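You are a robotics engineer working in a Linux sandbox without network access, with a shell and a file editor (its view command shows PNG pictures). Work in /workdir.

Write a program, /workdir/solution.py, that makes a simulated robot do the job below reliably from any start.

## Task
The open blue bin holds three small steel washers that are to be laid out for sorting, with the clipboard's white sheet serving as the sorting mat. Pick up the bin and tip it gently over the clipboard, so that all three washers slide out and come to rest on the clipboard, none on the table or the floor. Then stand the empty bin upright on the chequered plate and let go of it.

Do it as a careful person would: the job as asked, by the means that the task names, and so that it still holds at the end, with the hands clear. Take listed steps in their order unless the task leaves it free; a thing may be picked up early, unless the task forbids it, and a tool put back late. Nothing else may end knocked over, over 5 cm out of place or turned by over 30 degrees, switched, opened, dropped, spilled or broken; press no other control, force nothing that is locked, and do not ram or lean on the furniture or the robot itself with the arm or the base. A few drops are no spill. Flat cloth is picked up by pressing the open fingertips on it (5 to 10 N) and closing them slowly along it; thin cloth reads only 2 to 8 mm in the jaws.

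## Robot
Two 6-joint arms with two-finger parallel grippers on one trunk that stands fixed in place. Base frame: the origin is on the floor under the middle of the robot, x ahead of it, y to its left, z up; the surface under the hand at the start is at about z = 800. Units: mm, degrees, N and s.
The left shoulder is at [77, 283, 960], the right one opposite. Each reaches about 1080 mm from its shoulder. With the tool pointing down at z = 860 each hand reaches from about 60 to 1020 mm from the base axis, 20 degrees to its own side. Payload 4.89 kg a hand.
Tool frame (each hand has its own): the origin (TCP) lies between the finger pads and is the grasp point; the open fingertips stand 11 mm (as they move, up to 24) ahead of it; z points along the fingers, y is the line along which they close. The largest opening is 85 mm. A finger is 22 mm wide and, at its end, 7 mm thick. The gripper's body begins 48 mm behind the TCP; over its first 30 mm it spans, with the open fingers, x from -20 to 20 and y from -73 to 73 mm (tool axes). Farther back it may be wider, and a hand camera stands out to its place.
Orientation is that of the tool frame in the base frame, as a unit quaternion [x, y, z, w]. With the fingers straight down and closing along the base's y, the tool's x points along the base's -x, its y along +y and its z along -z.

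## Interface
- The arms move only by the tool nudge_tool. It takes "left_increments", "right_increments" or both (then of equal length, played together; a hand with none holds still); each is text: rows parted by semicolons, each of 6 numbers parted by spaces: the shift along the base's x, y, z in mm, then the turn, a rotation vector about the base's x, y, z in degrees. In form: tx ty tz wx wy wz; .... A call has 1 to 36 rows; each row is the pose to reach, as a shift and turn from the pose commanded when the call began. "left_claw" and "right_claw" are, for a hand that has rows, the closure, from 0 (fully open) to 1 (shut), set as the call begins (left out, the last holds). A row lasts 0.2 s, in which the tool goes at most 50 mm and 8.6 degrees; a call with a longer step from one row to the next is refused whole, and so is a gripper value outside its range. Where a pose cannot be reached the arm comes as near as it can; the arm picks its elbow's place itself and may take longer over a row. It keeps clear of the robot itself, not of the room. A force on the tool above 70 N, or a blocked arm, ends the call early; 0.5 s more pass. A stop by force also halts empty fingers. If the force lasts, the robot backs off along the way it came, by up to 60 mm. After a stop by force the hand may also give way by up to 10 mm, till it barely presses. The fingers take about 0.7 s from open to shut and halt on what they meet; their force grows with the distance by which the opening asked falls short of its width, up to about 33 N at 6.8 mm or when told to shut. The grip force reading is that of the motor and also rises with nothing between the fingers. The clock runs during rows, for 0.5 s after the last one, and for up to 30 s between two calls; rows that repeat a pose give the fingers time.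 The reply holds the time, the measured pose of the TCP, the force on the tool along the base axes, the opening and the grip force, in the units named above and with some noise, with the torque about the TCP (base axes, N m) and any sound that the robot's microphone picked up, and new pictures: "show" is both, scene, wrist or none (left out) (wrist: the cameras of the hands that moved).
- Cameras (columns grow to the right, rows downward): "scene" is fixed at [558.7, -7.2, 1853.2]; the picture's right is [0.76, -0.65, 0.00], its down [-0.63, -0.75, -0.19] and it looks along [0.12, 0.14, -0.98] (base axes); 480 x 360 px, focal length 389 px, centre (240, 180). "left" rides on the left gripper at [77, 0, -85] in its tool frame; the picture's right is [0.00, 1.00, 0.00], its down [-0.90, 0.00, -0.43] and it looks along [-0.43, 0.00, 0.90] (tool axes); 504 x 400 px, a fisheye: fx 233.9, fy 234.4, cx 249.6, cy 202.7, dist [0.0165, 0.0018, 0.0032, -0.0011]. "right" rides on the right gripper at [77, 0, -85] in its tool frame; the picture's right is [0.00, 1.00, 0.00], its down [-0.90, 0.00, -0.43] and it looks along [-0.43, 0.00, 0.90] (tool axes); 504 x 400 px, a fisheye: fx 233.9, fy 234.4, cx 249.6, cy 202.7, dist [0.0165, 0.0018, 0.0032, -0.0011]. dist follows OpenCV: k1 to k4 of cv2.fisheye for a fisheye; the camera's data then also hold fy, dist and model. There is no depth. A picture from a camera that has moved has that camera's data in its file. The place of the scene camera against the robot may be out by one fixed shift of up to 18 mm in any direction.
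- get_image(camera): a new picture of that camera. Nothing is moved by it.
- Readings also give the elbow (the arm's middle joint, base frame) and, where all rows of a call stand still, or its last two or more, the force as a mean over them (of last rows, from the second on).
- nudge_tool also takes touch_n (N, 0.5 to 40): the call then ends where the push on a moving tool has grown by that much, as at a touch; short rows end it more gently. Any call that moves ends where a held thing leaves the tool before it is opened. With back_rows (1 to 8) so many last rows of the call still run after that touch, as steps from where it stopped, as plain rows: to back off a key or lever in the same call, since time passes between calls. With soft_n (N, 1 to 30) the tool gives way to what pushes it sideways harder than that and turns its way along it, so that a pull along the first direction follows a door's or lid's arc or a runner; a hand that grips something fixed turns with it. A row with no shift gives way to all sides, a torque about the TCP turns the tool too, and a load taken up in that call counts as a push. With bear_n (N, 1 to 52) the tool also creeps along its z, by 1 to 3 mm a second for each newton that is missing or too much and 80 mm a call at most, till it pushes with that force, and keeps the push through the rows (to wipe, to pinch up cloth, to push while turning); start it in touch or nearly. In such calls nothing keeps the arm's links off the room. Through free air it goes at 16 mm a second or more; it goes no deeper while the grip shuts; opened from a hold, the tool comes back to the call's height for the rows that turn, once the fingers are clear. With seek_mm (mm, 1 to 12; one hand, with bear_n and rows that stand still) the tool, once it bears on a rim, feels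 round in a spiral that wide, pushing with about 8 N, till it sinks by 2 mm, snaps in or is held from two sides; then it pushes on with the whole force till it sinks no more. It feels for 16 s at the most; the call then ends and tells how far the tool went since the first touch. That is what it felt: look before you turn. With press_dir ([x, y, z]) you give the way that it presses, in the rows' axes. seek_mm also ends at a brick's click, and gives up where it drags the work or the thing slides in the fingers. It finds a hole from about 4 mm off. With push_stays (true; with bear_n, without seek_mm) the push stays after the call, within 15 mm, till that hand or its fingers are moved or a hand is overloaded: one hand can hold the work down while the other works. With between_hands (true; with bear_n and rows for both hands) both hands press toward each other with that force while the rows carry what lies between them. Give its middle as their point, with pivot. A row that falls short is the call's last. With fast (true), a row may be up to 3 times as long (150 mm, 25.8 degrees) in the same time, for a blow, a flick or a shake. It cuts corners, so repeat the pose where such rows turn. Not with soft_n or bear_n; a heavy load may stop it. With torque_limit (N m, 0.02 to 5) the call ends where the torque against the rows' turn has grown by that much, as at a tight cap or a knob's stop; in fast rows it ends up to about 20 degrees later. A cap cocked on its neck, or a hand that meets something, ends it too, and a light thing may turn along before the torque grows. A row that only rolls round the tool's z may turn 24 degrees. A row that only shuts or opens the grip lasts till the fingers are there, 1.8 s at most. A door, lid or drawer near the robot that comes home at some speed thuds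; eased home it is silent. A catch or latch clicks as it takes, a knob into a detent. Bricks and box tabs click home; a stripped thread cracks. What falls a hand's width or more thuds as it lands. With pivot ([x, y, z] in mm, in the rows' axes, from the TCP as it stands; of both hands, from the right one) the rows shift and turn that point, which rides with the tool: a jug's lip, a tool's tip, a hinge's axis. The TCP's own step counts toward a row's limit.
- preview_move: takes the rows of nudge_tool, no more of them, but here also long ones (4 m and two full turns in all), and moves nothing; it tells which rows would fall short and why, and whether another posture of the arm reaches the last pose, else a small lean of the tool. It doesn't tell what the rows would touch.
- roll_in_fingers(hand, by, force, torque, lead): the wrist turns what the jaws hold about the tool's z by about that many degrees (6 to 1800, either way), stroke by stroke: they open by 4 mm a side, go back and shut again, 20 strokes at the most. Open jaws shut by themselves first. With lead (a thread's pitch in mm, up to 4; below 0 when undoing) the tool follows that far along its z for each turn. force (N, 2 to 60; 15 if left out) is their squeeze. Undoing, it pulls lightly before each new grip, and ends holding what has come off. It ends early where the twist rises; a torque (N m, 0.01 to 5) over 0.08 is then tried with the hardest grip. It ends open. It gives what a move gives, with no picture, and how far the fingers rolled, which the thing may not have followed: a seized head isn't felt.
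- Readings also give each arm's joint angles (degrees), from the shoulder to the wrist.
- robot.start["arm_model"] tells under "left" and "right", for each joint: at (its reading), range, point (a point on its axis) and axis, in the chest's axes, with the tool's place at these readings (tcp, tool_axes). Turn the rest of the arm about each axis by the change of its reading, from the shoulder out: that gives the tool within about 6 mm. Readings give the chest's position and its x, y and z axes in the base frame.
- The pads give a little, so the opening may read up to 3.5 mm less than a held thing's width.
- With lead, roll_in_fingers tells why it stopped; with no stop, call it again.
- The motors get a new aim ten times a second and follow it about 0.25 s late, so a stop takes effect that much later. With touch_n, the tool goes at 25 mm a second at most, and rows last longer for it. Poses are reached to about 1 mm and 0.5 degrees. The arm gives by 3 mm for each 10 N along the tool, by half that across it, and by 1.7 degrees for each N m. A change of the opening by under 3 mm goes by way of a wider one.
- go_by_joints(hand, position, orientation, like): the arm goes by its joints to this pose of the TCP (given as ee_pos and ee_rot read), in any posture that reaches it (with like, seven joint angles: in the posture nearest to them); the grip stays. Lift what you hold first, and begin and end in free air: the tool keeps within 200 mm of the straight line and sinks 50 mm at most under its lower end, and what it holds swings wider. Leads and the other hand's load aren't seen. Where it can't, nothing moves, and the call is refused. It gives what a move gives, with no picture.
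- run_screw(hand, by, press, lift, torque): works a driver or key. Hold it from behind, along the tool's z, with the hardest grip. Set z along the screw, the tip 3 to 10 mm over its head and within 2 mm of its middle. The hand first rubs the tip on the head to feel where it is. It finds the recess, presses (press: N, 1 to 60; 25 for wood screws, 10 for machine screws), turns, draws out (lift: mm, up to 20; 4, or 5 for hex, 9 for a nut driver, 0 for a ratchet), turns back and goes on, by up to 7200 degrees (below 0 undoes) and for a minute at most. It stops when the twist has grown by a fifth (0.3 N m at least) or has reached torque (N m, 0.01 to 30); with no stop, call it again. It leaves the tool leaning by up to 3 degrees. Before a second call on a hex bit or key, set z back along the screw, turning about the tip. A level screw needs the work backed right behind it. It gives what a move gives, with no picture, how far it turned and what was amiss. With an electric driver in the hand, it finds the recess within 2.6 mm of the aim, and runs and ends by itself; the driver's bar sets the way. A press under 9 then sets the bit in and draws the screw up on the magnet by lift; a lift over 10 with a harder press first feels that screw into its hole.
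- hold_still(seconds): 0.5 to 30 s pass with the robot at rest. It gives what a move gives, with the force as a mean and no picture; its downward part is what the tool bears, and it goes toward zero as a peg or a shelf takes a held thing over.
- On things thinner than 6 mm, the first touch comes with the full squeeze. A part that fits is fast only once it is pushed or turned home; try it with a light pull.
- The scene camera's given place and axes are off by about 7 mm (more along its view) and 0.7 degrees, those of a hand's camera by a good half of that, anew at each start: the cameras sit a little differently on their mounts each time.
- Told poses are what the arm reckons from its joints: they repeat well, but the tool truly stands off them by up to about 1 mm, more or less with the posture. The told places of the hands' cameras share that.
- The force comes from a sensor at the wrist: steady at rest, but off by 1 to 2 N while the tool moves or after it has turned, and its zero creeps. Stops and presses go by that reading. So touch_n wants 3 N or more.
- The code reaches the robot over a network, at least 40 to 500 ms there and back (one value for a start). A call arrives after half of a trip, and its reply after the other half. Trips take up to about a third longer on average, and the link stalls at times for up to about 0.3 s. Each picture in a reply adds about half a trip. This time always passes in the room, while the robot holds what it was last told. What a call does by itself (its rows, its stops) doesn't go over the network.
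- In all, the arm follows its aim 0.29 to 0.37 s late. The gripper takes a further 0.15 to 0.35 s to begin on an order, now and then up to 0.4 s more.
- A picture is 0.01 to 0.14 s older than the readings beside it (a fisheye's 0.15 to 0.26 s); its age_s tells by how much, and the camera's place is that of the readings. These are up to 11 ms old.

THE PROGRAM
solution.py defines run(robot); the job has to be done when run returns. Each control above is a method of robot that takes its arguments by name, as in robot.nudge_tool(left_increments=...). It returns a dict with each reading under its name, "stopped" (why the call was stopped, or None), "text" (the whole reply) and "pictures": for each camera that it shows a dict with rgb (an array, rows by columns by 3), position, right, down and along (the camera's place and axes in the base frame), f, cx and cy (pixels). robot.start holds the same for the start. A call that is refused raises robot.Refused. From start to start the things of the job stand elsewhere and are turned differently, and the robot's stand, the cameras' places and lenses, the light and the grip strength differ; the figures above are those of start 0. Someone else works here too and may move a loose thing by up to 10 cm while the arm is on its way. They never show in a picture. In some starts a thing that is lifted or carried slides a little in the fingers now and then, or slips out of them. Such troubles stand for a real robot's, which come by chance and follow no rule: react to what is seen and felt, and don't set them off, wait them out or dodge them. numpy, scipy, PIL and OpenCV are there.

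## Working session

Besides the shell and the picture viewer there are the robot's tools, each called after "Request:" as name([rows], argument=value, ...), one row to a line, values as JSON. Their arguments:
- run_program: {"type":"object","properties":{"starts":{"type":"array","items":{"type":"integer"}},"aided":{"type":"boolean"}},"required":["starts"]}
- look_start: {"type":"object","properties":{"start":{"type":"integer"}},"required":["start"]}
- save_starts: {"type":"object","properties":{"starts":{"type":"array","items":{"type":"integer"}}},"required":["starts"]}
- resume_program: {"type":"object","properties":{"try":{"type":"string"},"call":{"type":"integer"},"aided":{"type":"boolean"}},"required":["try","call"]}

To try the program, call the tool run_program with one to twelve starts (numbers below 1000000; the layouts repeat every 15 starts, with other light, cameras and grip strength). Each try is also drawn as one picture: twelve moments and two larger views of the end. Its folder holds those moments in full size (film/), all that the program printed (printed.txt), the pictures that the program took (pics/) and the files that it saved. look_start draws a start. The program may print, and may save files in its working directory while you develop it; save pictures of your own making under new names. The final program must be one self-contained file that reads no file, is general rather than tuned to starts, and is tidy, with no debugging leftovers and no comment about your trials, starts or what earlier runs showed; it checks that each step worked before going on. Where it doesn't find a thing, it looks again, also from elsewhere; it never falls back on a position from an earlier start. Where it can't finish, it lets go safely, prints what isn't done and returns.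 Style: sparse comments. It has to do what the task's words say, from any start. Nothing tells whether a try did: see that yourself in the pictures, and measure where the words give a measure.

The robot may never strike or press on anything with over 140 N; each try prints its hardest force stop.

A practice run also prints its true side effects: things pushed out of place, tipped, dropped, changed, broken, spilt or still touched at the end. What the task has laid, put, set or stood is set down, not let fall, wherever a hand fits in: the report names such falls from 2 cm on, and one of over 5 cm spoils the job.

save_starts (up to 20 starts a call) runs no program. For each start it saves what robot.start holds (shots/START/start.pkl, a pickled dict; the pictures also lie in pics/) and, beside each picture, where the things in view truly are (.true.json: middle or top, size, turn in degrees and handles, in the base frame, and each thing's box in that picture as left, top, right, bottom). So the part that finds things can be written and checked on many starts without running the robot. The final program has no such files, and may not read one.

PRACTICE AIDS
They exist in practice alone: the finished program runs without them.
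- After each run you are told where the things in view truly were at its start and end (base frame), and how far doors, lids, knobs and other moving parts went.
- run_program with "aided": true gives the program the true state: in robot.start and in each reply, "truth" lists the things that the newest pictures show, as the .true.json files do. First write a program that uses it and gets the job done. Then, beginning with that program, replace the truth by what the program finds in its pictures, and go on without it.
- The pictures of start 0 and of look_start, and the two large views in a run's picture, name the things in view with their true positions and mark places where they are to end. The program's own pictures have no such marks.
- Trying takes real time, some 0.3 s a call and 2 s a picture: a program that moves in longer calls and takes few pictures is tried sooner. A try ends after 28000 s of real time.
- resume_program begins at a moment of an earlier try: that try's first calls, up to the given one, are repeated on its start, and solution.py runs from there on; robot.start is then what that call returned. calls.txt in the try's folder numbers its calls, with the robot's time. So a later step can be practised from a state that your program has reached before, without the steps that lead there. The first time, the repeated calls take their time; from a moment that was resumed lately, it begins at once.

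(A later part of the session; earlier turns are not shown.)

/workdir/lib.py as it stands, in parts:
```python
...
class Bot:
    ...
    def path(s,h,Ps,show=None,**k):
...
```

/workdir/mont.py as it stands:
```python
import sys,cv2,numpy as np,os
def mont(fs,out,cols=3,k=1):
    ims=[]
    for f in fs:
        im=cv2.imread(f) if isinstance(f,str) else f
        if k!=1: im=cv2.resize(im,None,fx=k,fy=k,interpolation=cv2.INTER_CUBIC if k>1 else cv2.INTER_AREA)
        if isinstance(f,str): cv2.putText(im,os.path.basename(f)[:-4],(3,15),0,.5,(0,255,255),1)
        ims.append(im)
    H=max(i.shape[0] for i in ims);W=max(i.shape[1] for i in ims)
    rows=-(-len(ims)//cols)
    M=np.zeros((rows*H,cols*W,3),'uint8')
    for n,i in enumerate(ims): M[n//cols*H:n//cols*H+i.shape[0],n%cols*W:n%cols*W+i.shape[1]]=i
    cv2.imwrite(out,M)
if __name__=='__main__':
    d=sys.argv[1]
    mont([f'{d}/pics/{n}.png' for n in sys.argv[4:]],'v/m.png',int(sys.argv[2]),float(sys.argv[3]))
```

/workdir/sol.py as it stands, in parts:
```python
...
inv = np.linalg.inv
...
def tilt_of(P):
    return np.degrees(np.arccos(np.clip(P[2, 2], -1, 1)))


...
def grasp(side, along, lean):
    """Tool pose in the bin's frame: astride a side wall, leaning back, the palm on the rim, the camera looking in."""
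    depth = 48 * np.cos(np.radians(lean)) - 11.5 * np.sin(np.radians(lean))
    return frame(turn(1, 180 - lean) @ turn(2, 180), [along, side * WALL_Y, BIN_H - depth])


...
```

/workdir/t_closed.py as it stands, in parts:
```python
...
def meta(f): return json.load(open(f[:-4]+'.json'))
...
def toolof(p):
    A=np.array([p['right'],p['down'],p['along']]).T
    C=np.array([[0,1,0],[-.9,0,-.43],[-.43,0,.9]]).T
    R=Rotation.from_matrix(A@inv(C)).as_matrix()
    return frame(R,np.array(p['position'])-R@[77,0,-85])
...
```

Request:
run_program(starts=[3148,15149,30150,45151,60152,75153,90154,150155,300156,450157,600158,900159])

```text
start 3148: the program ran to its end; ended at 72 s after 50 calls; force stops 0; side effects: none; picture: runs/040_start3148/film.png
truly, at the start (base frame, mm): parts bin middle [687.0, -190.0, 862.0], turned 90.0 degrees; clipboard middle [587.0, 100.0, 809.0], turned 0.0 degrees; washer middle [702.0, -210.0, 805.0], turned -90.0 degrees; washer middle [687.0, -170.0, 805.0], turned -90.0 degrees; washer middle [667.0, -200.0, 805.0], turned -90.0 degrees; chequered calibration plate middle [896.0, 155.0, 810.0], turned 19.0 degrees
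truly, at the end (base frame, mm): parts bin middle [896.0, 151.0, 882.0], turned 107.0 degrees; clipboard middle [587.0, 100.0, 809.0], turned 0.0 degrees; washer middle [587.0, 71.0, 806.0], turned 6.0 degrees; washer middle [549.0, 95.0, 806.0], turned 1.0 degrees; washer middle [568.0, 73.0, 808.0], turned -50.0 degrees; chequered calibration plate middle [896.0, 155.0, 810.0], turned 19.0 degrees

start 15149: the program ran to its end; ended at 71 s after 49 calls; force stops 0; side effects: none; picture: runs/040_start15149/film.png
truly, at the start (base frame, mm): parts bin middle [730.0, -53.0, 862.0], turned 90.0 degrees; clipboard middle [601.0, 203.0, 809.0], turned -14.0 degrees; washer middle [745.0, -73.0, 805.0], turned -90.0 degrees; washer middle [730.0, -33.0, 805.0], turned -90.0 degrees; washer middle [710.0, -63.0, 805.0], turned -90.0 degrees; chequered calibration plate middle [927.0, 401.0, 810.0], turned -178.0 degrees
truly, at the end (base frame, mm): parts bin middle [920.0, 402.0, 882.0], turned 150.0 degrees; clipboard middle [601.0, 203.0, 809.0], turned -14.0 degrees; washer middle [598.0, 189.0, 806.0], turned 25.0 degrees; washer middle [550.0, 187.0, 806.0], turned 18.0 degrees; washer middle [578.0, 203.0, 806.0], turned 101.0 degrees; chequered calibration plate middle [927.0, 401.0, 810.0], turned -178.0 degrees; camera swivel middle [530.0, -681.0, 1404.0], turned to -0.0 degrees (shut -75.0, open 30.0); depth camera middle [549.0, -670.0, 1475.0], turned to 20.0 degrees (shut 0.0, open 35.0); upper clamp knob middle [589.0, -645.0, 1109.0], turned to 0.0 degrees (shut 0.0, open 180.0)
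truly, parts that move: camera swivel turns from -75 (shut) to 30 (open) degrees: -0 at the start, -0 to -0 on the way, -0 at the end; depth camera turns from 0 (shut) to 35 (open) degrees: 20 at the start, 20 to 20 on the way, 20 at the end; upper clamp knob turns from 0 (shut) to 180 (open) degrees: 0 at the start, 0 to 0 on the way, 0 at the end

start 30150: the program ran to its end; ended at 87 s after 58 calls; force stops 0; side effects: none; picture: runs/040_start30150/film.png
truly, at the start (base frame, mm): parts bin middle [730.0, -119.0, 862.0], turned 90.0 degrees; clipboard middle [579.0, 144.0, 809.0], turned 5.0 degrees; washer middle [745.0, -139.0, 805.0], turned -90.0 degrees; washer middle [730.0, -99.0, 805.0], turned -90.0 degrees; washer middle [710.0, -129.0, 805.0], turned -90.0 degrees; chequered calibration plate middle [960.0, 193.0, 810.0], turned 49.0 degrees
truly, at the end (base frame, mm): parts bin middle [962.0, 179.0, 882.0], turned 138.0 degrees; clipboard middle [579.0, 144.0, 809.0], turned 5.0 degrees; washer middle [578.0, 107.0, 806.0], turned 46.0 degrees; washer middle [547.0, 108.0, 808.0], turned 46.0 degrees; washer middle [530.0, 106.0, 806.0], turned -65.0 degrees; chequered calibration plate middle [960.0, 193.0, 810.0], turned 49.0 degrees

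start 45151: the program ran to its end; ended at 140 s after 81 calls; force stops 0; side effects: none; picture: runs/040_start45151/film.png
truly, at the start (base frame, mm): parts bin middle [730.0, -271.0, 862.0], turned 90.0 degrees; clipboard middle [581.0, 13.0, 809.0], turned 0.0 degrees; washer middle [745.0, -291.0, 805.0], turned -90.0 degrees; washer middle [730.0, -251.0, 805.0], turned -90.0 degrees; washer middle [710.0, -281.0, 805.0], turned -90.0 degrees; chequered calibration plate middle [914.0, 101.0, 810.0], turned -26.0 degrees; upper clamp knob middle [589.0, -645.0, 1109.0], turned to 0.0 degrees (shut 0.0, open 180.0)
truly, at the end (base frame, mm): parts bin middle [903.0, 108.0, 882.0], turned 64.0 degrees; clipboard middle [581.0, 13.0, 809.0], turned 0.0 degrees; washer middle [593.0, 13.0, 806.0], turned 79.0 degrees; washer middle [540.0, -45.0, 806.0], turned 110.0 degrees; washer middle [610.0, 32.0, 806.0], turned 51.0 degrees; chequered calibration plate middle [914.0, 101.0, 810.0], turned -26.0 degrees; camera swivel middle [530.0, -681.0, 1404.0], turned to -0.0 degrees (shut -75.0, open 30.0); depth camera middle [549.0, -670.0, 1475.0], turned to 20.0 degrees (shut 0.0, open 35.0); upper clamp knob middle [589.0, -645.0, 1109.0], turned to 0.0 degrees (shut 0.0, open 180.0)
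truly, parts that move: upper clamp knob turns from 0 (shut) to 180 (open) degrees: 0 at the start, 0 to 0 on the way, 0 at the end; camera swivel turns from -75 (shut) to 30 (open) degrees: -0 at the start, -0 to -0 on the way, -0 at the end; depth camera turns from 0 (shut) to 35 (open) degrees: 20 at the start, 20 to 20 on the way, 20 at the end

start 60152: the program ran to its end; ended at 93 s after 52 calls; force stops 0; side effects: none; picture: runs/040_start60152/film.png
truly, at the start (base frame, mm): parts bin middle [780.0, -39.0, 862.0], turned 90.0 degrees; clipboard middle [626.0, 208.0, 809.0], turned -3.0 degrees; washer middle [795.0, -59.0, 805.0], turned -90.0 degrees; washer middle [780.0, -19.0, 805.0], turned -90.0 degrees; washer middle [760.0, -49.0, 805.0], turned -90.0 degrees; chequered calibration plate middle [1116.0, 286.0, 810.0], turned 80.0 degrees
truly, at the end (base frame, mm): parts bin middle [1116.0, 289.0, 882.0], turned 125.0 degrees; clipboard middle [626.0, 208.0, 809.0], turned -3.0 degrees; washer middle [659.0, 182.0, 806.0], turned -15.0 degrees; washer middle [605.0, 203.0, 806.0], turned 14.0 degrees; washer middle [635.0, 183.0, 806.0], turned 80.0 degrees; chequered calibration plate middle [1116.0, 286.0, 810.0], turned 80.0 degrees; camera swivel middle [580.0, -681.0, 1404.0], turned to -0.0 degrees (shut -75.0, open 30.0); depth camera middle [599.0, -670.0, 1475.0], turned to 20.0 degrees (shut 0.0, open 35.0); upper clamp knob middle [639.0, -646.0, 1109.0], turned to 0.0 degrees (shut 0.0, open 180.0)
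truly, parts that move: camera swivel turns from -75 (shut) to 30 (open) degrees: -0 at the start, -0 to -0 on the way, -0 at the end; depth camera turns from 0 (shut) to 35 (open) degrees: 20 at the start, 20 to 20 on the way, 20 at the end; upper clamp knob turns from 0 (shut) to 180 (open) degrees: 0 at the start, 0 to 0 on the way, 0 at the end

start 75153: the program ran to its end; ended at 90 s after 50 calls; force stops 0; side effects: none; picture: runs/040_start75153/film.png
truly, at the start (base frame, mm): parts bin middle [680.0, -375.0, 862.0], turned 90.0 degrees; clipboard middle [570.0, -35.0, 809.0], turned 6.0 degrees; washer middle [695.0, -395.0, 805.0], turned -90.0 degrees; washer middle [680.0, -355.0, 805.0], turned -90.0 degrees; washer middle [660.0, -385.0, 805.0], turned -90.0 degrees; chequered calibration plate middle [856.0, 47.0, 810.0], turned -19.0 degrees; upper clamp knob middle [539.0, -745.0, 1109.0], turned to 0.0 degrees (shut 0.0, open 180.0)
truly, at the end (base frame, mm): parts bin middle [856.0, 43.0, 882.0], turned 102.0 degrees; clipboard middle [570.0, -35.0, 809.0], turned 6.0 degrees; washer middle [603.0, -66.0, 806.0], turned -16.0 degrees; washer middle [553.0, -53.0, 806.0], turned -15.0 degrees; washer middle [575.0, -69.0, 806.0], turned -33.0 degrees; chequered calibration plate middle [856.0, 47.0, 810.0], turned -19.0 degrees
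truly, parts that move: upper clamp knob turns from 0 (shut) to 180 (open) degrees: 0 at the start, 0 to 0 on the way, 0 at the end

start 90154: the program ran to its end; ended at 132 s after 66 calls; force stops 0; side effects: none; picture: runs/040_start90154/film.png
truly, at the start (base frame, mm): parts bin middle [828.0, -140.0, 862.0], turned 90.0 degrees; clipboard middle [629.0, 187.0, 809.0], turned -126.0 degrees; washer middle [843.0, -160.0, 805.0], turned -90.0 degrees; washer middle [828.0, -120.0, 805.0], turned -90.0 degrees; washer middle [808.0, -150.0, 805.0], turned -90.0 degrees; chequered calibration plate middle [1093.0, 244.0, 810.0], turned 141.0 degrees
truly, at the end (base frame, mm): parts bin middle [1074.0, 247.0, 882.0], turned 50.0 degrees; clipboard middle [629.0, 187.0, 809.0], turned -126.0 degrees; washer middle [606.0, 206.0, 806.0], turned 63.0 degrees; washer middle [568.0, 175.0, 806.0], turned 92.0 degrees; washer middle [604.0, 178.0, 806.0], turned 90.0 degrees; chequered calibration plate middle [1093.0, 244.0, 810.0], turned 141.0 degrees; camera swivel middle [530.0, -731.0, 1404.0], turned to -0.0 degrees (shut -75.0, open 30.0)
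truly, parts that move: camera swivel turns from -75 (shut) to 30 (open) degrees: -0 at the start, -0 to -0 on the way, -0 at the end

start 150155: the program ran to its end; ended at 68 s after 49 calls; force stops 0; side effects: none; picture: runs/040_start150155/film.png
truly, at the start (base frame, mm): parts bin middle [680.0, -261.0, 862.0], turned 90.0 degrees; clipboard middle [623.0, 70.0, 809.0], turned 140.0 degrees; washer middle [695.0, -281.0, 805.0], turned -90.0 degrees; washer middle [680.0, -241.0, 805.0], turned -90.0 degrees; washer middle [660.0, -271.0, 805.0], turned -90.0 degrees; chequered calibration plate middle [937.0, 171.0, 810.0], turned 103.0 degrees
truly, at the end (base frame, mm): parts bin middle [944.0, 167.0, 882.0], turned 164.0 degrees; clipboard middle [623.0, 70.0, 809.0], turned 140.0 degrees; washer middle [679.0, 83.0, 806.0], turned -21.0 degrees; washer middle [629.0, 83.0, 806.0], turned -3.0 degrees; washer middle [654.0, 81.0, 806.0], turned 55.0 degrees; chequered calibration plate middle [937.0, 171.0, 810.0], turned 103.0 degrees; camera swivel middle [480.0, -681.0, 1404.0], turned to -0.0 degrees (shut -75.0, open 30.0); upper clamp knob middle [539.0, -646.0, 1109.0], turned to 0.0 degrees (shut 0.0, open 180.0); depth camera middle [499.0, -670.0, 1475.0], turned to 20.0 degrees (shut 0.0, open 35.0)
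truly, parts that move: upper clamp knob turns from 0 (shut) to 180 (open) degrees: 0 at the start, 0 to 0 on the way, 0 at the end; camera swivel turns from -75 (shut) to 30 (open) degrees: -0 at the start, -0 to -0 on the way, -0 at the end; depth camera turns from 0 (shut) to 35 (open) degrees: 20 at the start, 20 to 20 on the way, 20 at the end

start 300156: the program ran to its end; ended at 74 s after 49 calls; force stops 0; side effects: none; picture: runs/040_start300156/film.png
truly, at the start (base frame, mm): parts bin middle [730.0, -170.0, 862.0], turned 90.0 degrees; clipboard middle [630.0, 143.0, 809.0], turned 54.0 degrees; washer middle [745.0, -190.0, 805.0], turned -90.0 degrees; washer middle [730.0, -150.0, 805.0], turned -90.0 degrees; washer middle [710.0, -180.0, 805.0], turned -90.0 degrees; chequered calibration plate middle [988.0, 108.0, 810.0], turned 20.0 degrees
truly, at the end (base frame, mm): parts bin middle [989.0, 112.0, 882.0], turned 108.0 degrees; clipboard middle [630.0, 143.0, 809.0], turned 54.0 degrees; washer middle [653.0, 125.0, 806.0], turned -13.0 degrees; washer middle [603.0, 123.0, 806.0], turned 18.0 degrees; washer middle [630.0, 138.0, 806.0], turned 102.0 degrees; chequered calibration plate middle [988.0, 108.0, 810.0], turned 20.0 degrees; camera swivel middle [530.0, -731.0, 1404.0], turned to -0.0 degrees (shut -75.0, open 30.0)
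truly, parts that move: camera swivel turns from -75 (shut) to 30 (open) degrees: -0 at the start, -0 to -0 on the way, -0 at the end

start 450157: the program ran to its end; ended at 87 s after 50 calls; force stops 0; side effects: none; picture: runs/040_start450157/film.png
truly, at the start (base frame, mm): parts bin middle [745.0, -190.0, 862.0], turned 90.0 degrees; clipboard middle [555.0, 94.0, 809.0], turned -19.0 degrees; washer middle [760.0, -210.0, 805.0], turned -90.0 degrees; washer middle [745.0, -170.0, 805.0], turned -90.0 degrees; washer middle [725.0, -200.0, 805.0], turned -90.0 degrees; chequered calibration plate middle [879.0, 312.0, 810.0], turned 77.0 degrees
truly, at the end (base frame, mm): parts bin middle [880.0, 310.0, 882.0], turned 167.0 degrees; clipboard middle [555.0, 94.0, 809.0], turned -19.0 degrees; washer middle [571.0, 63.0, 806.0], turned -27.0 degrees; washer middle [530.0, 83.0, 806.0], turned -47.0 degrees; washer middle [554.0, 87.0, 806.0], turned 32.0 degrees; chequered calibration plate middle [879.0, 312.0, 810.0], turned 77.0 degrees

start 600158: the program ran to its end; ended at 82 s after 50 calls; force stops 0; side effects: none; picture: runs/040_start600158/film.png
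truly, at the start (base frame, mm): parts bin middle [730.0, -231.0, 862.0], turned 90.0 degrees; clipboard middle [604.0, 112.0, 809.0], turned 17.0 degrees; washer middle [745.0, -251.0, 805.0], turned -90.0 degrees; washer middle [730.0, -211.0, 805.0], turned -90.0 degrees; washer middle [710.0, -241.0, 805.0], turned -90.0 degrees; chequered calibration plate middle [1028.0, 34.0, 810.0], turned -98.0 degrees
truly, at the end (base frame, mm): parts bin middle [1013.0, 32.0, 882.0], turned 128.0 degrees; clipboard middle [604.0, 112.0, 809.0], turned 17.0 degrees; washer middle [655.0, 95.0, 806.0], turned -49.0 degrees; washer middle [601.0, 95.0, 806.0], turned 12.0 degrees; washer middle [627.0, 90.0, 806.0], turned 11.0 degrees; chequered calibration plate middle [1028.0, 34.0, 810.0], turned -98.0 degrees; camera swivel middle [530.0, -731.0, 1404.0], turned to -0.0 degrees (shut -75.0, open 30.0)
truly, parts that move: camera swivel turns from -75 (shut) to 30 (open) degrees: -0 at the start, -0 to -0 on the way, -0 at the end

start 900159: the program ran to its end; ended at 105 s after 63 calls; force stops 0; side effects: none; picture: runs/040_start900159/film.png
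truly, at the start (base frame, mm): parts bin middle [784.0, -140.0, 862.0], turned 90.0 degrees; clipboard middle [621.0, 199.0, 809.0], turned -89.0 degrees; washer middle [799.0, -160.0, 805.0], turned -90.0 degrees; washer middle [784.0, -120.0, 805.0], turned -90.0 degrees; washer middle [764.0, -150.0, 805.0], turned -90.0 degrees; chequered calibration plate middle [1041.0, 247.0, 810.0], turned -80.0 degrees
truly, at the end (base frame, mm): parts bin middle [1037.0, 248.0, 882.0], turned 8.0 degrees; clipboard middle [621.0, 199.0, 809.0], turned -89.0 degrees; washer middle [596.0, 193.0, 806.0], turned 77.0 degrees; washer middle [575.0, 163.0, 808.0], turned 84.0 degrees; washer middle [584.0, 170.0, 806.0], turned 62.0 degrees; chequered calibration plate middle [1041.0, 247.0, 810.0], turned -80.0 degrees; camera swivel middle [530.0, -731.0, 1404.0], turned to -0.0 degrees (shut -75.0, open 30.0)
truly, parts that move: camera swivel turns from -75 (shut) to 30 (open) degrees: -0 at the start, -0 to -0 on the way, -0 at the end
```

```bash
cd /workdir && for d in runs/040_start*; do echo "== $d: $(cat $d/printed.txt)"; done; OMP_NUM_THREADS=1 timeout 570 python3 events.py 040
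```

```text
== runs/040_start150155: 
== runs/040_start15149: 
== runs/040_start300156: 
== runs/040_start30150: 
== runs/040_start3148: 
== runs/040_start450157: 
== runs/040_start45151: 
== runs/040_start600158: 
== runs/040_start60152: 
== runs/040_start75153: 
== runs/040_start900159: 
== runs/040_start90154: 
040_start150155 GRASP@011 slid@017[8mm 1deg t0] off@052(tool z991)
040_start15149 GRASP@011 slid@043[6mm 4deg t1] off@053(tool z982)
040_start300156 GRASP@011 slid@021[8mm 2deg t2] slid@047[10mm 5deg t3] off@053(tool z1000)
040_start30150 GRASP@012 slid@035[4mm 5deg t114] slid@040[7mm 4deg t117] slid@046[8mm 2deg t4] slid@049[7mm 0deg t3] off@059(tool z995)
040_start3148 GRASP@012 slid@037[6mm 2deg t66] off@054(tool z984)
040_start450157 GRASP@012 slid@039[4mm 6deg t62] slid@046[6mm 3deg t0] off@056(tool z992)
040_start45151 GRASP@011 off@019(tool z1303) GRASP@030 slid@070[8mm 2deg t1] slid@076[7mm 3deg t3] off@087(tool z1003)
040_start600158 GRASP@012 off@056(tool z985)
040_start60152 GRASP@012 off@058(tool z984)
040_start75153 GRASP@011 off@055(tool z984)
040_start900159 GRASP@011 slid@018[6mm 1deg t2] off@067(tool z984)
040_start90154 GRASP@012 slid@022[8mm 2deg t0] off@072(tool z991)
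```

View /workdir/runs/040_start45151/film.png

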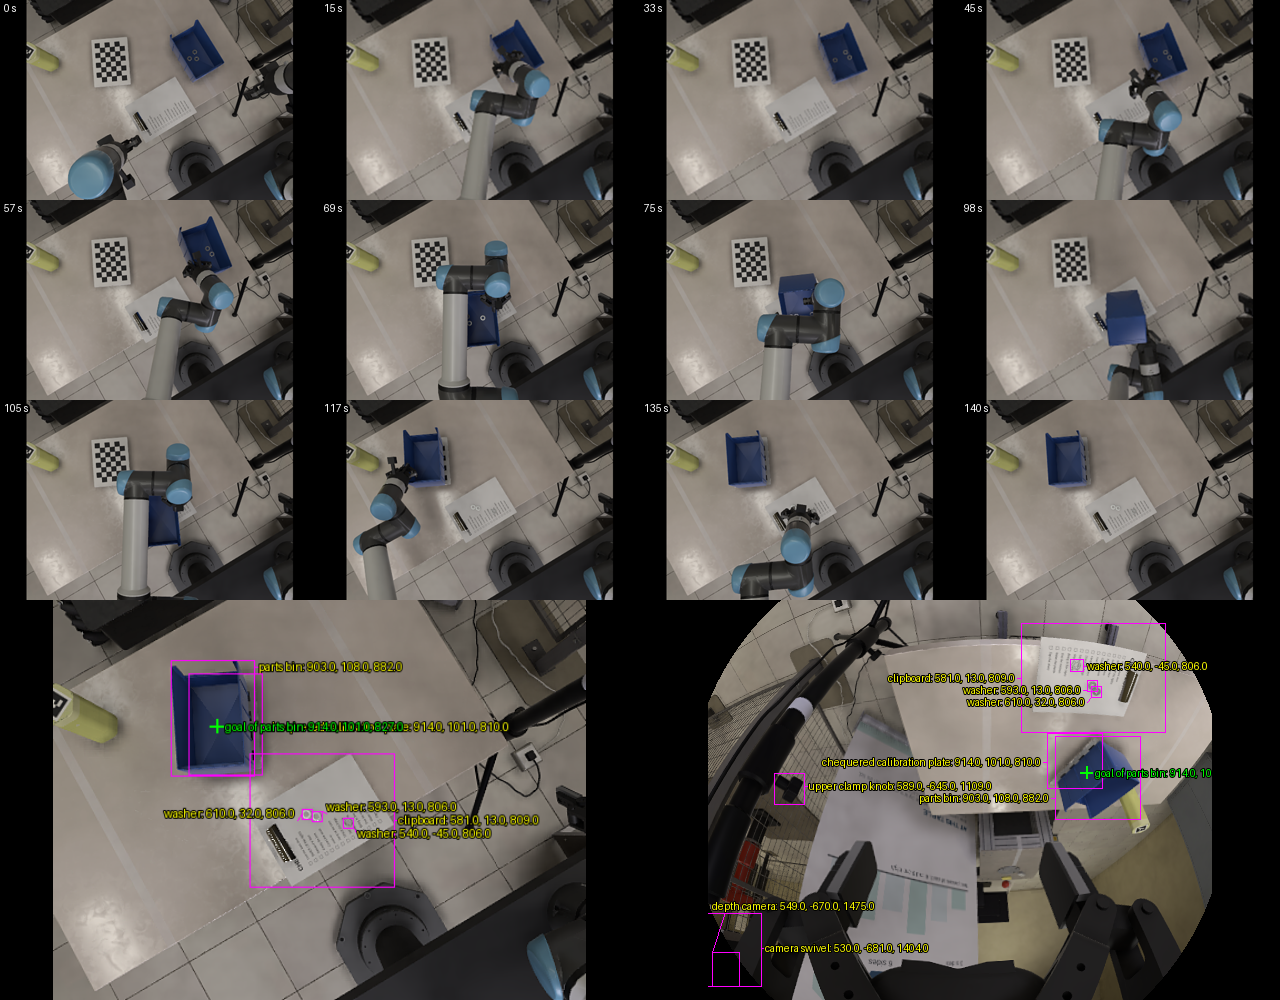

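```bash
cd /workdir && cat > t_ovl.py <<'EOF'
from t_closed import *
from mont import mont
ims=[]
for d in sys.argv[1:]:
    fs=[f for f in sorted(glob.glob('runs/'+d+'/pics/*_left.png'))]
    t=[tilt_of(toolof(meta(f))@inv(grasp(1,-15,38))) for f in fs]
    k=next(i for i,x in enumerate(t) if x>100 and toolof(meta(fs[i]))[2,3]<1100)
    print(d,[(os.path.basename(fs[i])[:3],round(t[i])) for i in range(k-3,k+2)])
    for i in range(k-3,k+2):
        ims.append(cv2.imread(fs[i])[:290,70:430])
mont(ims,'v/m.png',5,0.9)
EOF
python3 t_ovl.py 040_start3148 040_start30150 040_start900159
```

```text
040_start3148 [('024', 1), ('027', 39), ('031', 75), ('035', 118), ('037', 64)]
040_start30150 [('024', 2), ('027', 39), ('031', 77), ('035', 119), ('037', 69)]
040_start900159 [('029', 2), ('033', 39), ('037', 75), ('041', 118), ('043', 64)]
```

View /workdir/v/m.png

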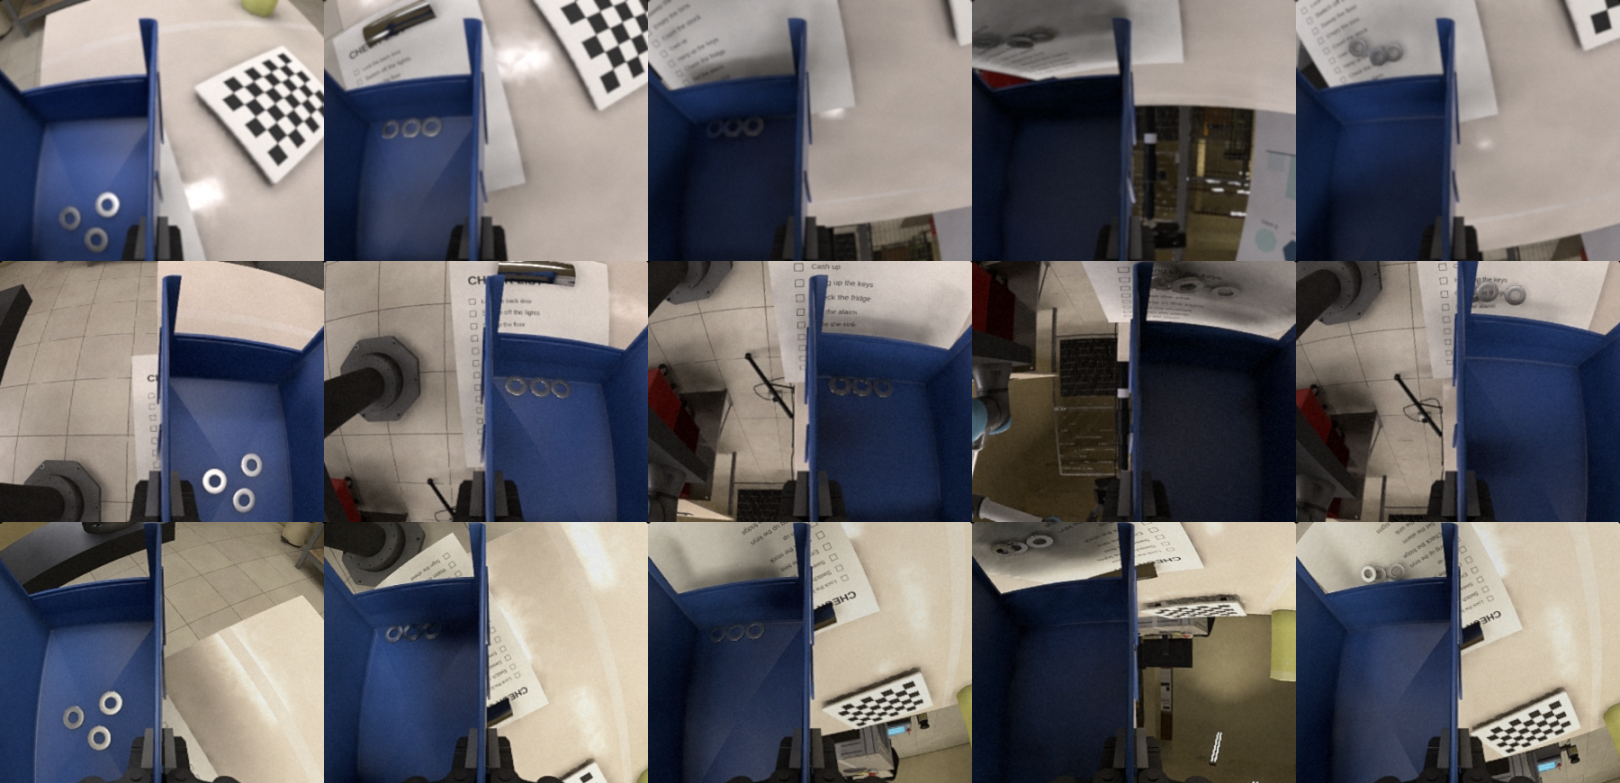

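Request:
run_program(starts=[160,161,162,163,164,165,166,167,168,169,170,171])

```text
start 160: the program ran to its end; ended at 85 s after 55 calls; force stops 0; side effects: none; picture: runs/041_start160/film.png
truly, at the start (base frame, mm): parts bin middle [680.0, -179.0, 862.0], turned 90.0 degrees; clipboard middle [555.0, 73.0, 809.0], turned -162.0 degrees; washer middle [695.0, -199.0, 805.0], turned -90.0 degrees; washer middle [680.0, -159.0, 805.0], turned -90.0 degrees; washer middle [660.0, -189.0, 805.0], turned -90.0 degrees; chequered calibration plate middle [876.0, 178.0, 810.0], turned 126.0 degrees; upper clamp knob middle [539.0, -646.0, 1109.0], turned to 0.0 degrees (shut 0.0, open 180.0)
truly, at the end (base frame, mm): parts bin middle [872.0, 172.0, 882.0], turned 36.0 degrees; clipboard middle [555.0, 73.0, 809.0], turned -162.0 degrees; washer middle [567.0, 88.0, 806.0], turned -14.0 degrees; washer middle [522.0, 111.0, 806.0], turned -2.0 degrees; washer middle [538.0, 84.0, 806.0], turned 30.0 degrees; chequered calibration plate middle [876.0, 178.0, 810.0], turned 126.0 degrees; camera swivel middle [480.0, -681.0, 1404.0], turned to -0.0 degrees (shut -75.0, open 30.0); upper clamp knob middle [539.0, -646.0, 1109.0], turned to 0.0 degrees (shut 0.0, open 180.0); depth camera middle [499.0, -670.0, 1475.0], turned to 20.0 degrees (shut 0.0, open 35.0)
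truly, parts that move: upper clamp knob turns from 0 (shut) to 180 (open) degrees: 0 at the start, 0 to 0 on the way, 0 at the end; camera swivel turns from -75 (shut) to 30 (open) degrees: -0 at the start, -0 to -0 on the way, -0 at the end; depth camera turns from 0 (shut) to 35 (open) degrees: 20 at the start, 20 to 20 on the way, 20 at the end

start 161: the program ran to its end; ended at 90 s after 51 calls; force stops 0; side effects: none; picture: runs/041_start161/film.png
truly, at the start (base frame, mm): parts bin middle [780.0, -9.0, 862.0], turned 90.0 degrees; clipboard middle [693.0, 473.0, 809.0], turned 41.0 degrees; washer middle [795.0, -29.0, 805.0], turned -90.0 degrees; washer middle [780.0, 11.0, 805.0], turned -90.0 degrees; washer middle [760.0, -19.0, 805.0], turned -90.0 degrees; chequered calibration plate middle [1073.0, 341.0, 810.0], turned 88.0 degrees
truly, at the end (base frame, mm): parts bin middle [1076.0, 336.0, 882.0], turned 150.0 degrees; clipboard middle [693.0, 473.0, 809.0], turned 41.0 degrees; washer middle [746.0, 479.0, 806.0], turned 12.0 degrees; washer middle [704.0, 456.0, 806.0], turned 43.0 degrees; washer middle [726.0, 467.0, 806.0], turned 52.0 degrees; chequered calibration plate middle [1073.0, 341.0, 810.0], turned 88.0 degrees; camera swivel middle [580.0, -681.0, 1404.0], turned to -0.0 degrees (shut -75.0, open 30.0); depth camera middle [599.0, -670.0, 1475.0], turned to 20.0 degrees (shut 0.0, open 35.0); upper clamp knob middle [639.0, -645.0, 1109.0], turned to 0.0 degrees (shut 0.0, open 180.0)
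truly, parts that move: camera swivel turns from -75 (shut) to 30 (open) degrees: -0 at the start, -0 to -0 on the way, -0 at the end; depth camera turns from 0 (shut) to 35 (open) degrees: 20 at the start, 20 to 20 on the way, 20 at the end; upper clamp knob turns from 0 (shut) to 180 (open) degrees: 0 at the start, 0 to 0 on the way, 0 at the end

start 162: the program ran to its end; ended at 74 s after 50 calls; force stops 0; side effects: none; picture: runs/041_start162/film.png
truly, at the start (base frame, mm): parts bin middle [670.0, 187.0, 862.0], turned -90.0 degrees; clipboard middle [659.0, -232.0, 809.0], turned -115.0 degrees; washer middle [655.0, 207.0, 805.0], turned 90.0 degrees; washer middle [670.0, 167.0, 805.0], turned 90.0 degrees; washer middle [690.0, 197.0, 805.0], turned 90.0 degrees; chequered calibration plate middle [349.0, 22.0, 810.0], turned -89.0 degrees; yellow cylinder middle [330.0, -453.0, 896.0], turned 90.0 degrees
truly, at the end (base frame, mm): parts bin middle [349.0, 27.0, 882.0], turned -178.0 degrees; clipboard middle [659.0, -232.0, 809.0], turned -115.0 degrees; washer middle [669.0, -233.0, 806.0], turned -57.0 degrees; washer middle [618.0, -213.0, 806.0], turned -28.0 degrees; washer middle [650.0, -218.0, 806.0], turned 0.0 degrees; chequered calibration plate middle [349.0, 22.0, 810.0], turned -89.0 degrees; yellow cylinder middle [330.0, -453.0, 896.0], turned 90.0 degrees

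start 163: the program ran to its end; ended at 71 s after 49 calls; force stops 0; side effects: none; picture: runs/041_start163/film.png
truly, at the start (base frame, mm): parts bin middle [687.0, -190.0, 862.0], turned 90.0 degrees; clipboard middle [587.0, 100.0, 809.0], turned 0.0 degrees; washer middle [702.0, -210.0, 805.0], turned -90.0 degrees; washer middle [687.0, -170.0, 805.0], turned -90.0 degrees; washer middle [667.0, -200.0, 805.0], turned -90.0 degrees; chequered calibration plate middle [896.0, 155.0, 810.0], turned 19.0 degrees
truly, at the end (base frame, mm): parts bin middle [895.0, 155.0, 882.0], turned 110.0 degrees; clipboard middle [587.0, 100.0, 809.0], turned 0.0 degrees; washer middle [609.0, 74.0, 807.0], turned -29.0 degrees; washer middle [564.0, 84.0, 806.0], turned 1.0 degrees; washer middle [587.0, 74.0, 806.0], turned 22.0 degrees; chequered calibration plate middle [896.0, 155.0, 810.0], turned 19.0 degrees

start 164: the program ran to its end; ended at 96 s after 49 calls; force stops 0; side effects: none; picture: runs/041_start164/film.png
truly, at the start (base frame, mm): parts bin middle [730.0, -53.0, 862.0], turned 90.0 degrees; clipboard middle [601.0, 203.0, 809.0], turned -14.0 degrees; washer middle [745.0, -73.0, 805.0], turned -90.0 degrees; washer middle [730.0, -33.0, 805.0], turned -90.0 degrees; washer middle [710.0, -63.0, 805.0], turned -90.0 degrees; chequered calibration plate middle [927.0, 401.0, 810.0], turned -178.0 degrees
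truly, at the end (base frame, mm): parts bin middle [920.0, 403.0, 882.0], turned 150.0 degrees; clipboard middle [601.0, 203.0, 809.0], turned -14.0 degrees; washer middle [599.0, 177.0, 806.0], turned 33.0 degrees; washer middle [552.0, 173.0, 806.0], turned -9.0 degrees; washer middle [580.0, 192.0, 806.0], turned 21.0 degrees; chequered calibration plate middle [927.0, 401.0, 810.0], turned -178.0 degrees; camera swivel middle [530.0, -681.0, 1404.0], turned to -0.0 degrees (shut -75.0, open 30.0); depth camera middle [549.0, -670.0, 1475.0], turned to 20.0 degrees (shut 0.0, open 35.0); upper clamp knob middle [589.0, -645.0, 1109.0], turned to 0.0 degrees (shut 0.0, open 180.0)
truly, parts that move: camera swivel turns from -75 (shut) to 30 (open) degrees: -0 at the start, -0 to -0 on the way, -0 at the end; depth camera turns from 0 (shut) to 35 (open) degrees: 20 at the start, 20 to 20 on the way, 20 at the end; upper clamp knob turns from 0 (shut) to 180 (open) degrees: 0 at the start, 0 to 0 on the way, 0 at the end

start 165: the program ran to its end; ended at 74 s after 49 calls; force stops 0; side effects: none; picture: runs/041_start165/film.png
truly, at the start (base frame, mm): parts bin middle [730.0, -119.0, 862.0], turned 90.0 degrees; clipboard middle [579.0, 144.0, 809.0], turned 5.0 degrees; washer middle [745.0, -139.0, 805.0], turned -90.0 degrees; washer middle [730.0, -99.0, 805.0], turned -90.0 degrees; washer middle [710.0, -129.0, 805.0], turned -90.0 degrees; chequered calibration plate middle [960.0, 193.0, 810.0], turned 49.0 degrees
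truly, at the end (base frame, mm): parts bin middle [967.0, 192.0, 882.0], turned 139.0 degrees; clipboard middle [579.0, 144.0, 809.0], turned 5.0 degrees; washer middle [602.0, 121.0, 806.0], turned -13.0 degrees; washer middle [551.0, 120.0, 806.0], turned 13.0 degrees; washer middle [575.0, 122.0, 806.0], turned 0.0 degrees; chequered calibration plate middle [960.0, 193.0, 810.0], turned 49.0 degrees

start 166: the program ran to its end; ended at 76 s after 49 calls; force stops 0; side effects: none; picture: runs/041_start166/film.png
truly, at the start (base frame, mm): parts bin middle [730.0, -271.0, 862.0], turned 90.0 degrees; clipboard middle [581.0, 13.0, 809.0], turned 0.0 degrees; washer middle [745.0, -291.0, 805.0], turned -90.0 degrees; washer middle [730.0, -251.0, 805.0], turned -90.0 degrees; washer middle [710.0, -281.0, 805.0], turned -90.0 degrees; chequered calibration plate middle [914.0, 101.0, 810.0], turned -26.0 degrees
truly, at the end (base frame, mm): parts bin middle [913.0, 97.0, 882.0], turned 155.0 degrees; clipboard middle [581.0, 13.0, 809.0], turned 0.0 degrees; washer middle [610.0, -22.0, 806.0], turned -1.0 degrees; washer middle [539.0, 17.0, 806.0], turned 115.0 degrees; washer middle [580.0, -13.0, 806.0], turned 88.0 degrees; chequered calibration plate middle [914.0, 101.0, 810.0], turned -26.0 degrees; camera swivel middle [530.0, -681.0, 1404.0], turned to -0.0 degrees (shut -75.0, open 30.0); depth camera middle [549.0, -670.0, 1475.0], turned to 20.0 degrees (shut 0.0, open 35.0); upper clamp knob middle [589.0, -646.0, 1109.0], turned to 0.0 degrees (shut 0.0, open 180.0)
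truly, parts that move: camera swivel turns from -75 (shut) to 30 (open) degrees: -0 at the start, -0 to -0 on the way, -0 at the end; depth camera turns from 0 (shut) to 35 (open) degrees: 20 at the start, 20 to 20 on the way, 20 at the end; upper clamp knob turns from 0 (shut) to 180 (open) degrees: 0 at the start, 0 to 0 on the way, 0 at the end

start 167: the program ran to its end; ended at 119 s after 70 calls; force stops 0; side effects: none; picture: runs/041_start167/film.png
truly, at the start (base frame, mm): parts bin middle [780.0, -39.0, 862.0], turned 90.0 degrees; clipboard middle [626.0, 208.0, 809.0], turned -3.0 degrees; washer middle [795.0, -59.0, 805.0], turned -90.0 degrees; washer middle [780.0, -19.0, 805.0], turned -90.0 degrees; washer middle [760.0, -49.0, 805.0], turned -90.0 degrees; chequered calibration plate middle [1116.0, 286.0, 810.0], turned 80.0 degrees
truly, at the end (base frame, mm): parts bin middle [1115.0, 286.0, 882.0], turned 124.0 degrees; clipboard middle [626.0, 208.0, 809.0], turned -3.0 degrees; washer middle [652.0, 207.0, 808.0], turned 6.0 degrees; washer middle [651.0, 190.0, 806.0], turned -14.0 degrees; washer middle [575.0, 181.0, 806.0], turned 169.0 degrees; chequered calibration plate middle [1116.0, 286.0, 810.0], turned 80.0 degrees; camera swivel middle [580.0, -681.0, 1404.0], turned to -0.0 degrees (shut -75.0, open 30.0); depth camera middle [599.0, -670.0, 1475.0], turned to 20.0 degrees (shut 0.0, open 35.0); upper clamp knob middle [639.0, -645.0, 1109.0], turned to 0.0 degrees (shut 0.0, open 180.0)
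truly, parts that move: upper clamp knob turns from 0 (shut) to 180 (open) degrees: 0 at the start, 0 to 0 on the way, 0 at the end; camera swivel turns from -75 (shut) to 30 (open) degrees: -0 at the start, -0 to -0 on the way, -0 at the end; depth camera turns from 0 (shut) to 35 (open) degrees: 20 at the start, 20 to 20 on the way, 20 at the end

start 168: the program ran to its end; ended at 95 s after 51 calls; force stops 0; side effects: none; picture: runs/041_start168/film.png
truly, at the start (base frame, mm): parts bin middle [680.0, -375.0, 862.0], turned 90.0 degrees; clipboard middle [570.0, -35.0, 809.0], turned 6.0 degrees; washer middle [695.0, -395.0, 805.0], turned -90.0 degrees; washer middle [680.0, -355.0, 805.0], turned -90.0 degrees; washer middle [660.0, -385.0, 805.0], turned -90.0 degrees; chequered calibration plate middle [856.0, 47.0, 810.0], turned -19.0 degrees
truly, at the end (base frame, mm): parts bin middle [854.0, 45.0, 882.0], turned 101.0 degrees; clipboard middle [570.0, -35.0, 809.0], turned 6.0 degrees; washer middle [604.0, -59.0, 806.0], turned -44.0 degrees; washer middle [561.0, -33.0, 806.0], turned -43.0 degrees; washer middle [571.0, -64.0, 806.0], turned 15.0 degrees; chequered calibration plate middle [856.0, 47.0, 810.0], turned -19.0 degrees

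start 169: the program ran to its end; ended at 83 s after 56 calls; force stops 0; side effects: none; picture: runs/041_start169/film.png
truly, at the start (base frame, mm): parts bin middle [828.0, -140.0, 862.0], turned 90.0 degrees; clipboard middle [629.0, 187.0, 809.0], turned -126.0 degrees; washer middle [843.0, -160.0, 805.0], turned -90.0 degrees; washer middle [828.0, -120.0, 805.0], turned -90.0 degrees; washer middle [808.0, -150.0, 805.0], turned -90.0 degrees; chequered calibration plate middle [1093.0, 244.0, 810.0], turned 142.0 degrees
truly, at the end (base frame, mm): parts bin middle [1094.0, 251.0, 882.0], turned 50.0 degrees; clipboard middle [629.0, 187.0, 809.0], turned -126.0 degrees; washer middle [607.0, 219.0, 806.0], turned 62.0 degrees; washer middle [587.0, 161.0, 806.0], turned 62.0 degrees; washer middle [592.0, 200.0, 806.0], turned 97.0 degrees; chequered calibration plate middle [1093.0, 244.0, 810.0], turned 141.0 degrees; camera swivel middle [530.0, -731.0, 1404.0], turned to -0.0 degrees (shut -75.0, open 30.0)
truly, parts that move: camera swivel turns from -75 (shut) to 30 (open) degrees: -0 at the start, -0 to -0 on the way, -0 at the end

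start 170: the program ran to its end; ended at 77 s after 51 calls; force stops 0; side effects: none; picture: runs/041_start170/film.png
truly, at the start (base frame, mm): parts bin middle [680.0, -261.0, 862.0], turned 90.0 degrees; clipboard middle [623.0, 70.0, 809.0], turned 140.0 degrees; washer middle [695.0, -281.0, 805.0], turned -90.0 degrees; washer middle [680.0, -241.0, 805.0], turned -90.0 degrees; washer middle [660.0, -271.0, 805.0], turned -90.0 degrees; chequered calibration plate middle [937.0, 171.0, 810.0], turned 103.0 degrees; upper clamp knob middle [539.0, -646.0, 1109.0], turned to 0.0 degrees (shut 0.0, open 180.0)
truly, at the end (base frame, mm): parts bin middle [935.0, 164.0, 882.0], turned 103.0 degrees; clipboard middle [623.0, 70.0, 809.0], turned 140.0 degrees; washer middle [656.0, 93.0, 806.0], turned 1.0 degrees; washer middle [594.0, 92.0, 806.0], turned -139.0 degrees; washer middle [621.0, 102.0, 806.0], turned 123.0 degrees; chequered calibration plate middle [937.0, 171.0, 810.0], turned 103.0 degrees; camera swivel middle [480.0, -681.0, 1404.0], turned to -0.0 degrees (shut -75.0, open 30.0); upper clamp knob middle [539.0, -646.0, 1109.0], turned to 0.0 degrees (shut 0.0, open 180.0); depth camera middle [499.0, -670.0, 1475.0], turned to 20.0 degrees (shut 0.0, open 35.0)
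truly, parts that move: upper clamp knob turns from 0 (shut) to 180 (open) degrees: 0 at the start, 0 to 0 on the way, 0 at the end; camera swivel turns from -75 (shut) to 30 (open) degrees: -0 at the start, -0 to -0 on the way, -0 at the end; depth camera turns from 0 (shut) to 35 (open) degrees: 20 at the start, 20 to 20 on the way, 20 at the end

start 171: the program ran to its end; ended at 76 s after 50 calls; force stops 0; side effects: none; picture: runs/041_start171/film.png
truly, at the start (base frame, mm): parts bin middle [730.0, -170.0, 862.0], turned 90.0 degrees; clipboard middle [630.0, 143.0, 809.0], turned 54.0 degrees; washer middle [745.0, -190.0, 805.0], turned -90.0 degrees; washer middle [730.0, -150.0, 805.0], turned -90.0 degrees; washer middle [710.0, -180.0, 805.0], turned -90.0 degrees; chequered calibration plate middle [988.0, 108.0, 810.0], turned 20.0 degrees
truly, at the end (base frame, mm): parts bin middle [988.0, 107.0, 882.0], turned 109.0 degrees; clipboard middle [630.0, 143.0, 809.0], turned 54.0 degrees; washer middle [672.0, 123.0, 806.0], turned 11.0 degrees; washer middle [621.0, 121.0, 806.0], turned 48.0 degrees; washer middle [648.0, 121.0, 806.0], turned 48.0 degrees; chequered calibration plate middle [988.0, 108.0, 810.0], turned 20.0 degrees; camera swivel middle [530.0, -731.0, 1404.0], turned to -0.0 degrees (shut -75.0, open 30.0)
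truly, parts that move: camera swivel turns from -75 (shut) to 30 (open) degrees: -0 at the start, -0 to -0 on the way, -0 at the end
```

```bash
cd /workdir && for d in runs/041_start*; do echo "== $d: $(cat $d/printed.txt)"; done; OMP_NUM_THREADS=1 timeout 570 python3 events.py 041
python3 - <<'EOF'
import cv2,glob,numpy as np
from mont import mont
ims=[]
for d in sorted(glob.glob('/workdir/runs/041_start*')):
    f=sorted(glob.glob(d+'/pics/*_scene.png'))[-1];im=cv2.imread(f)
    cv2.putText(im,d.split('start')[1],(3,18),0,.7,(0,255,255),2);ims.append(im)
mont(ims,'/workdir/v/m.png',4,0.85)
EOF
```

```text
== runs/041_start160: 
== runs/041_start161: 
== runs/041_start162: 
== runs/041_start163: 
== runs/041_start164: 
== runs/041_start165: 
== runs/041_start166: 
== runs/041_start167: 
== runs/041_start168: 
== runs/041_start169: 
== runs/041_start170: 
== runs/041_start171: 
041_start160 GRASP@011 off@060(tool z985)
041_start161 GRASP@011 off@058(tool z985)
041_start162 GRASP@009 slid@016[9mm 1deg t0] slid@022[7mm 1deg t1] slid@041[2mm 9deg t5] off@054(tool z1002)
041_start163 GRASP@011 slid@034[7mm 4deg t117] off@053(tool z985)
041_start164 GRASP@011 off@056(tool z986)
041_start165 GRASP@011 off@053(tool z983)
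041_start166 GRASP@011 off@053(tool z989)
041_start167 GRASP@011 slid@016[33mm 2deg t3] off@024(tool z997) GRASP@033 slid@071[12mm 5deg t2] off@080(tool z996)
041_start168 GRASP@012 off@057(tool z984)
041_start169 GRASP@012 off@061(tool z985)
041_start170 GRASP@012 off@054(tool z984)
041_start171 GRASP@012 slid@035[1mm 6deg t113] off@054(tool z982)
```

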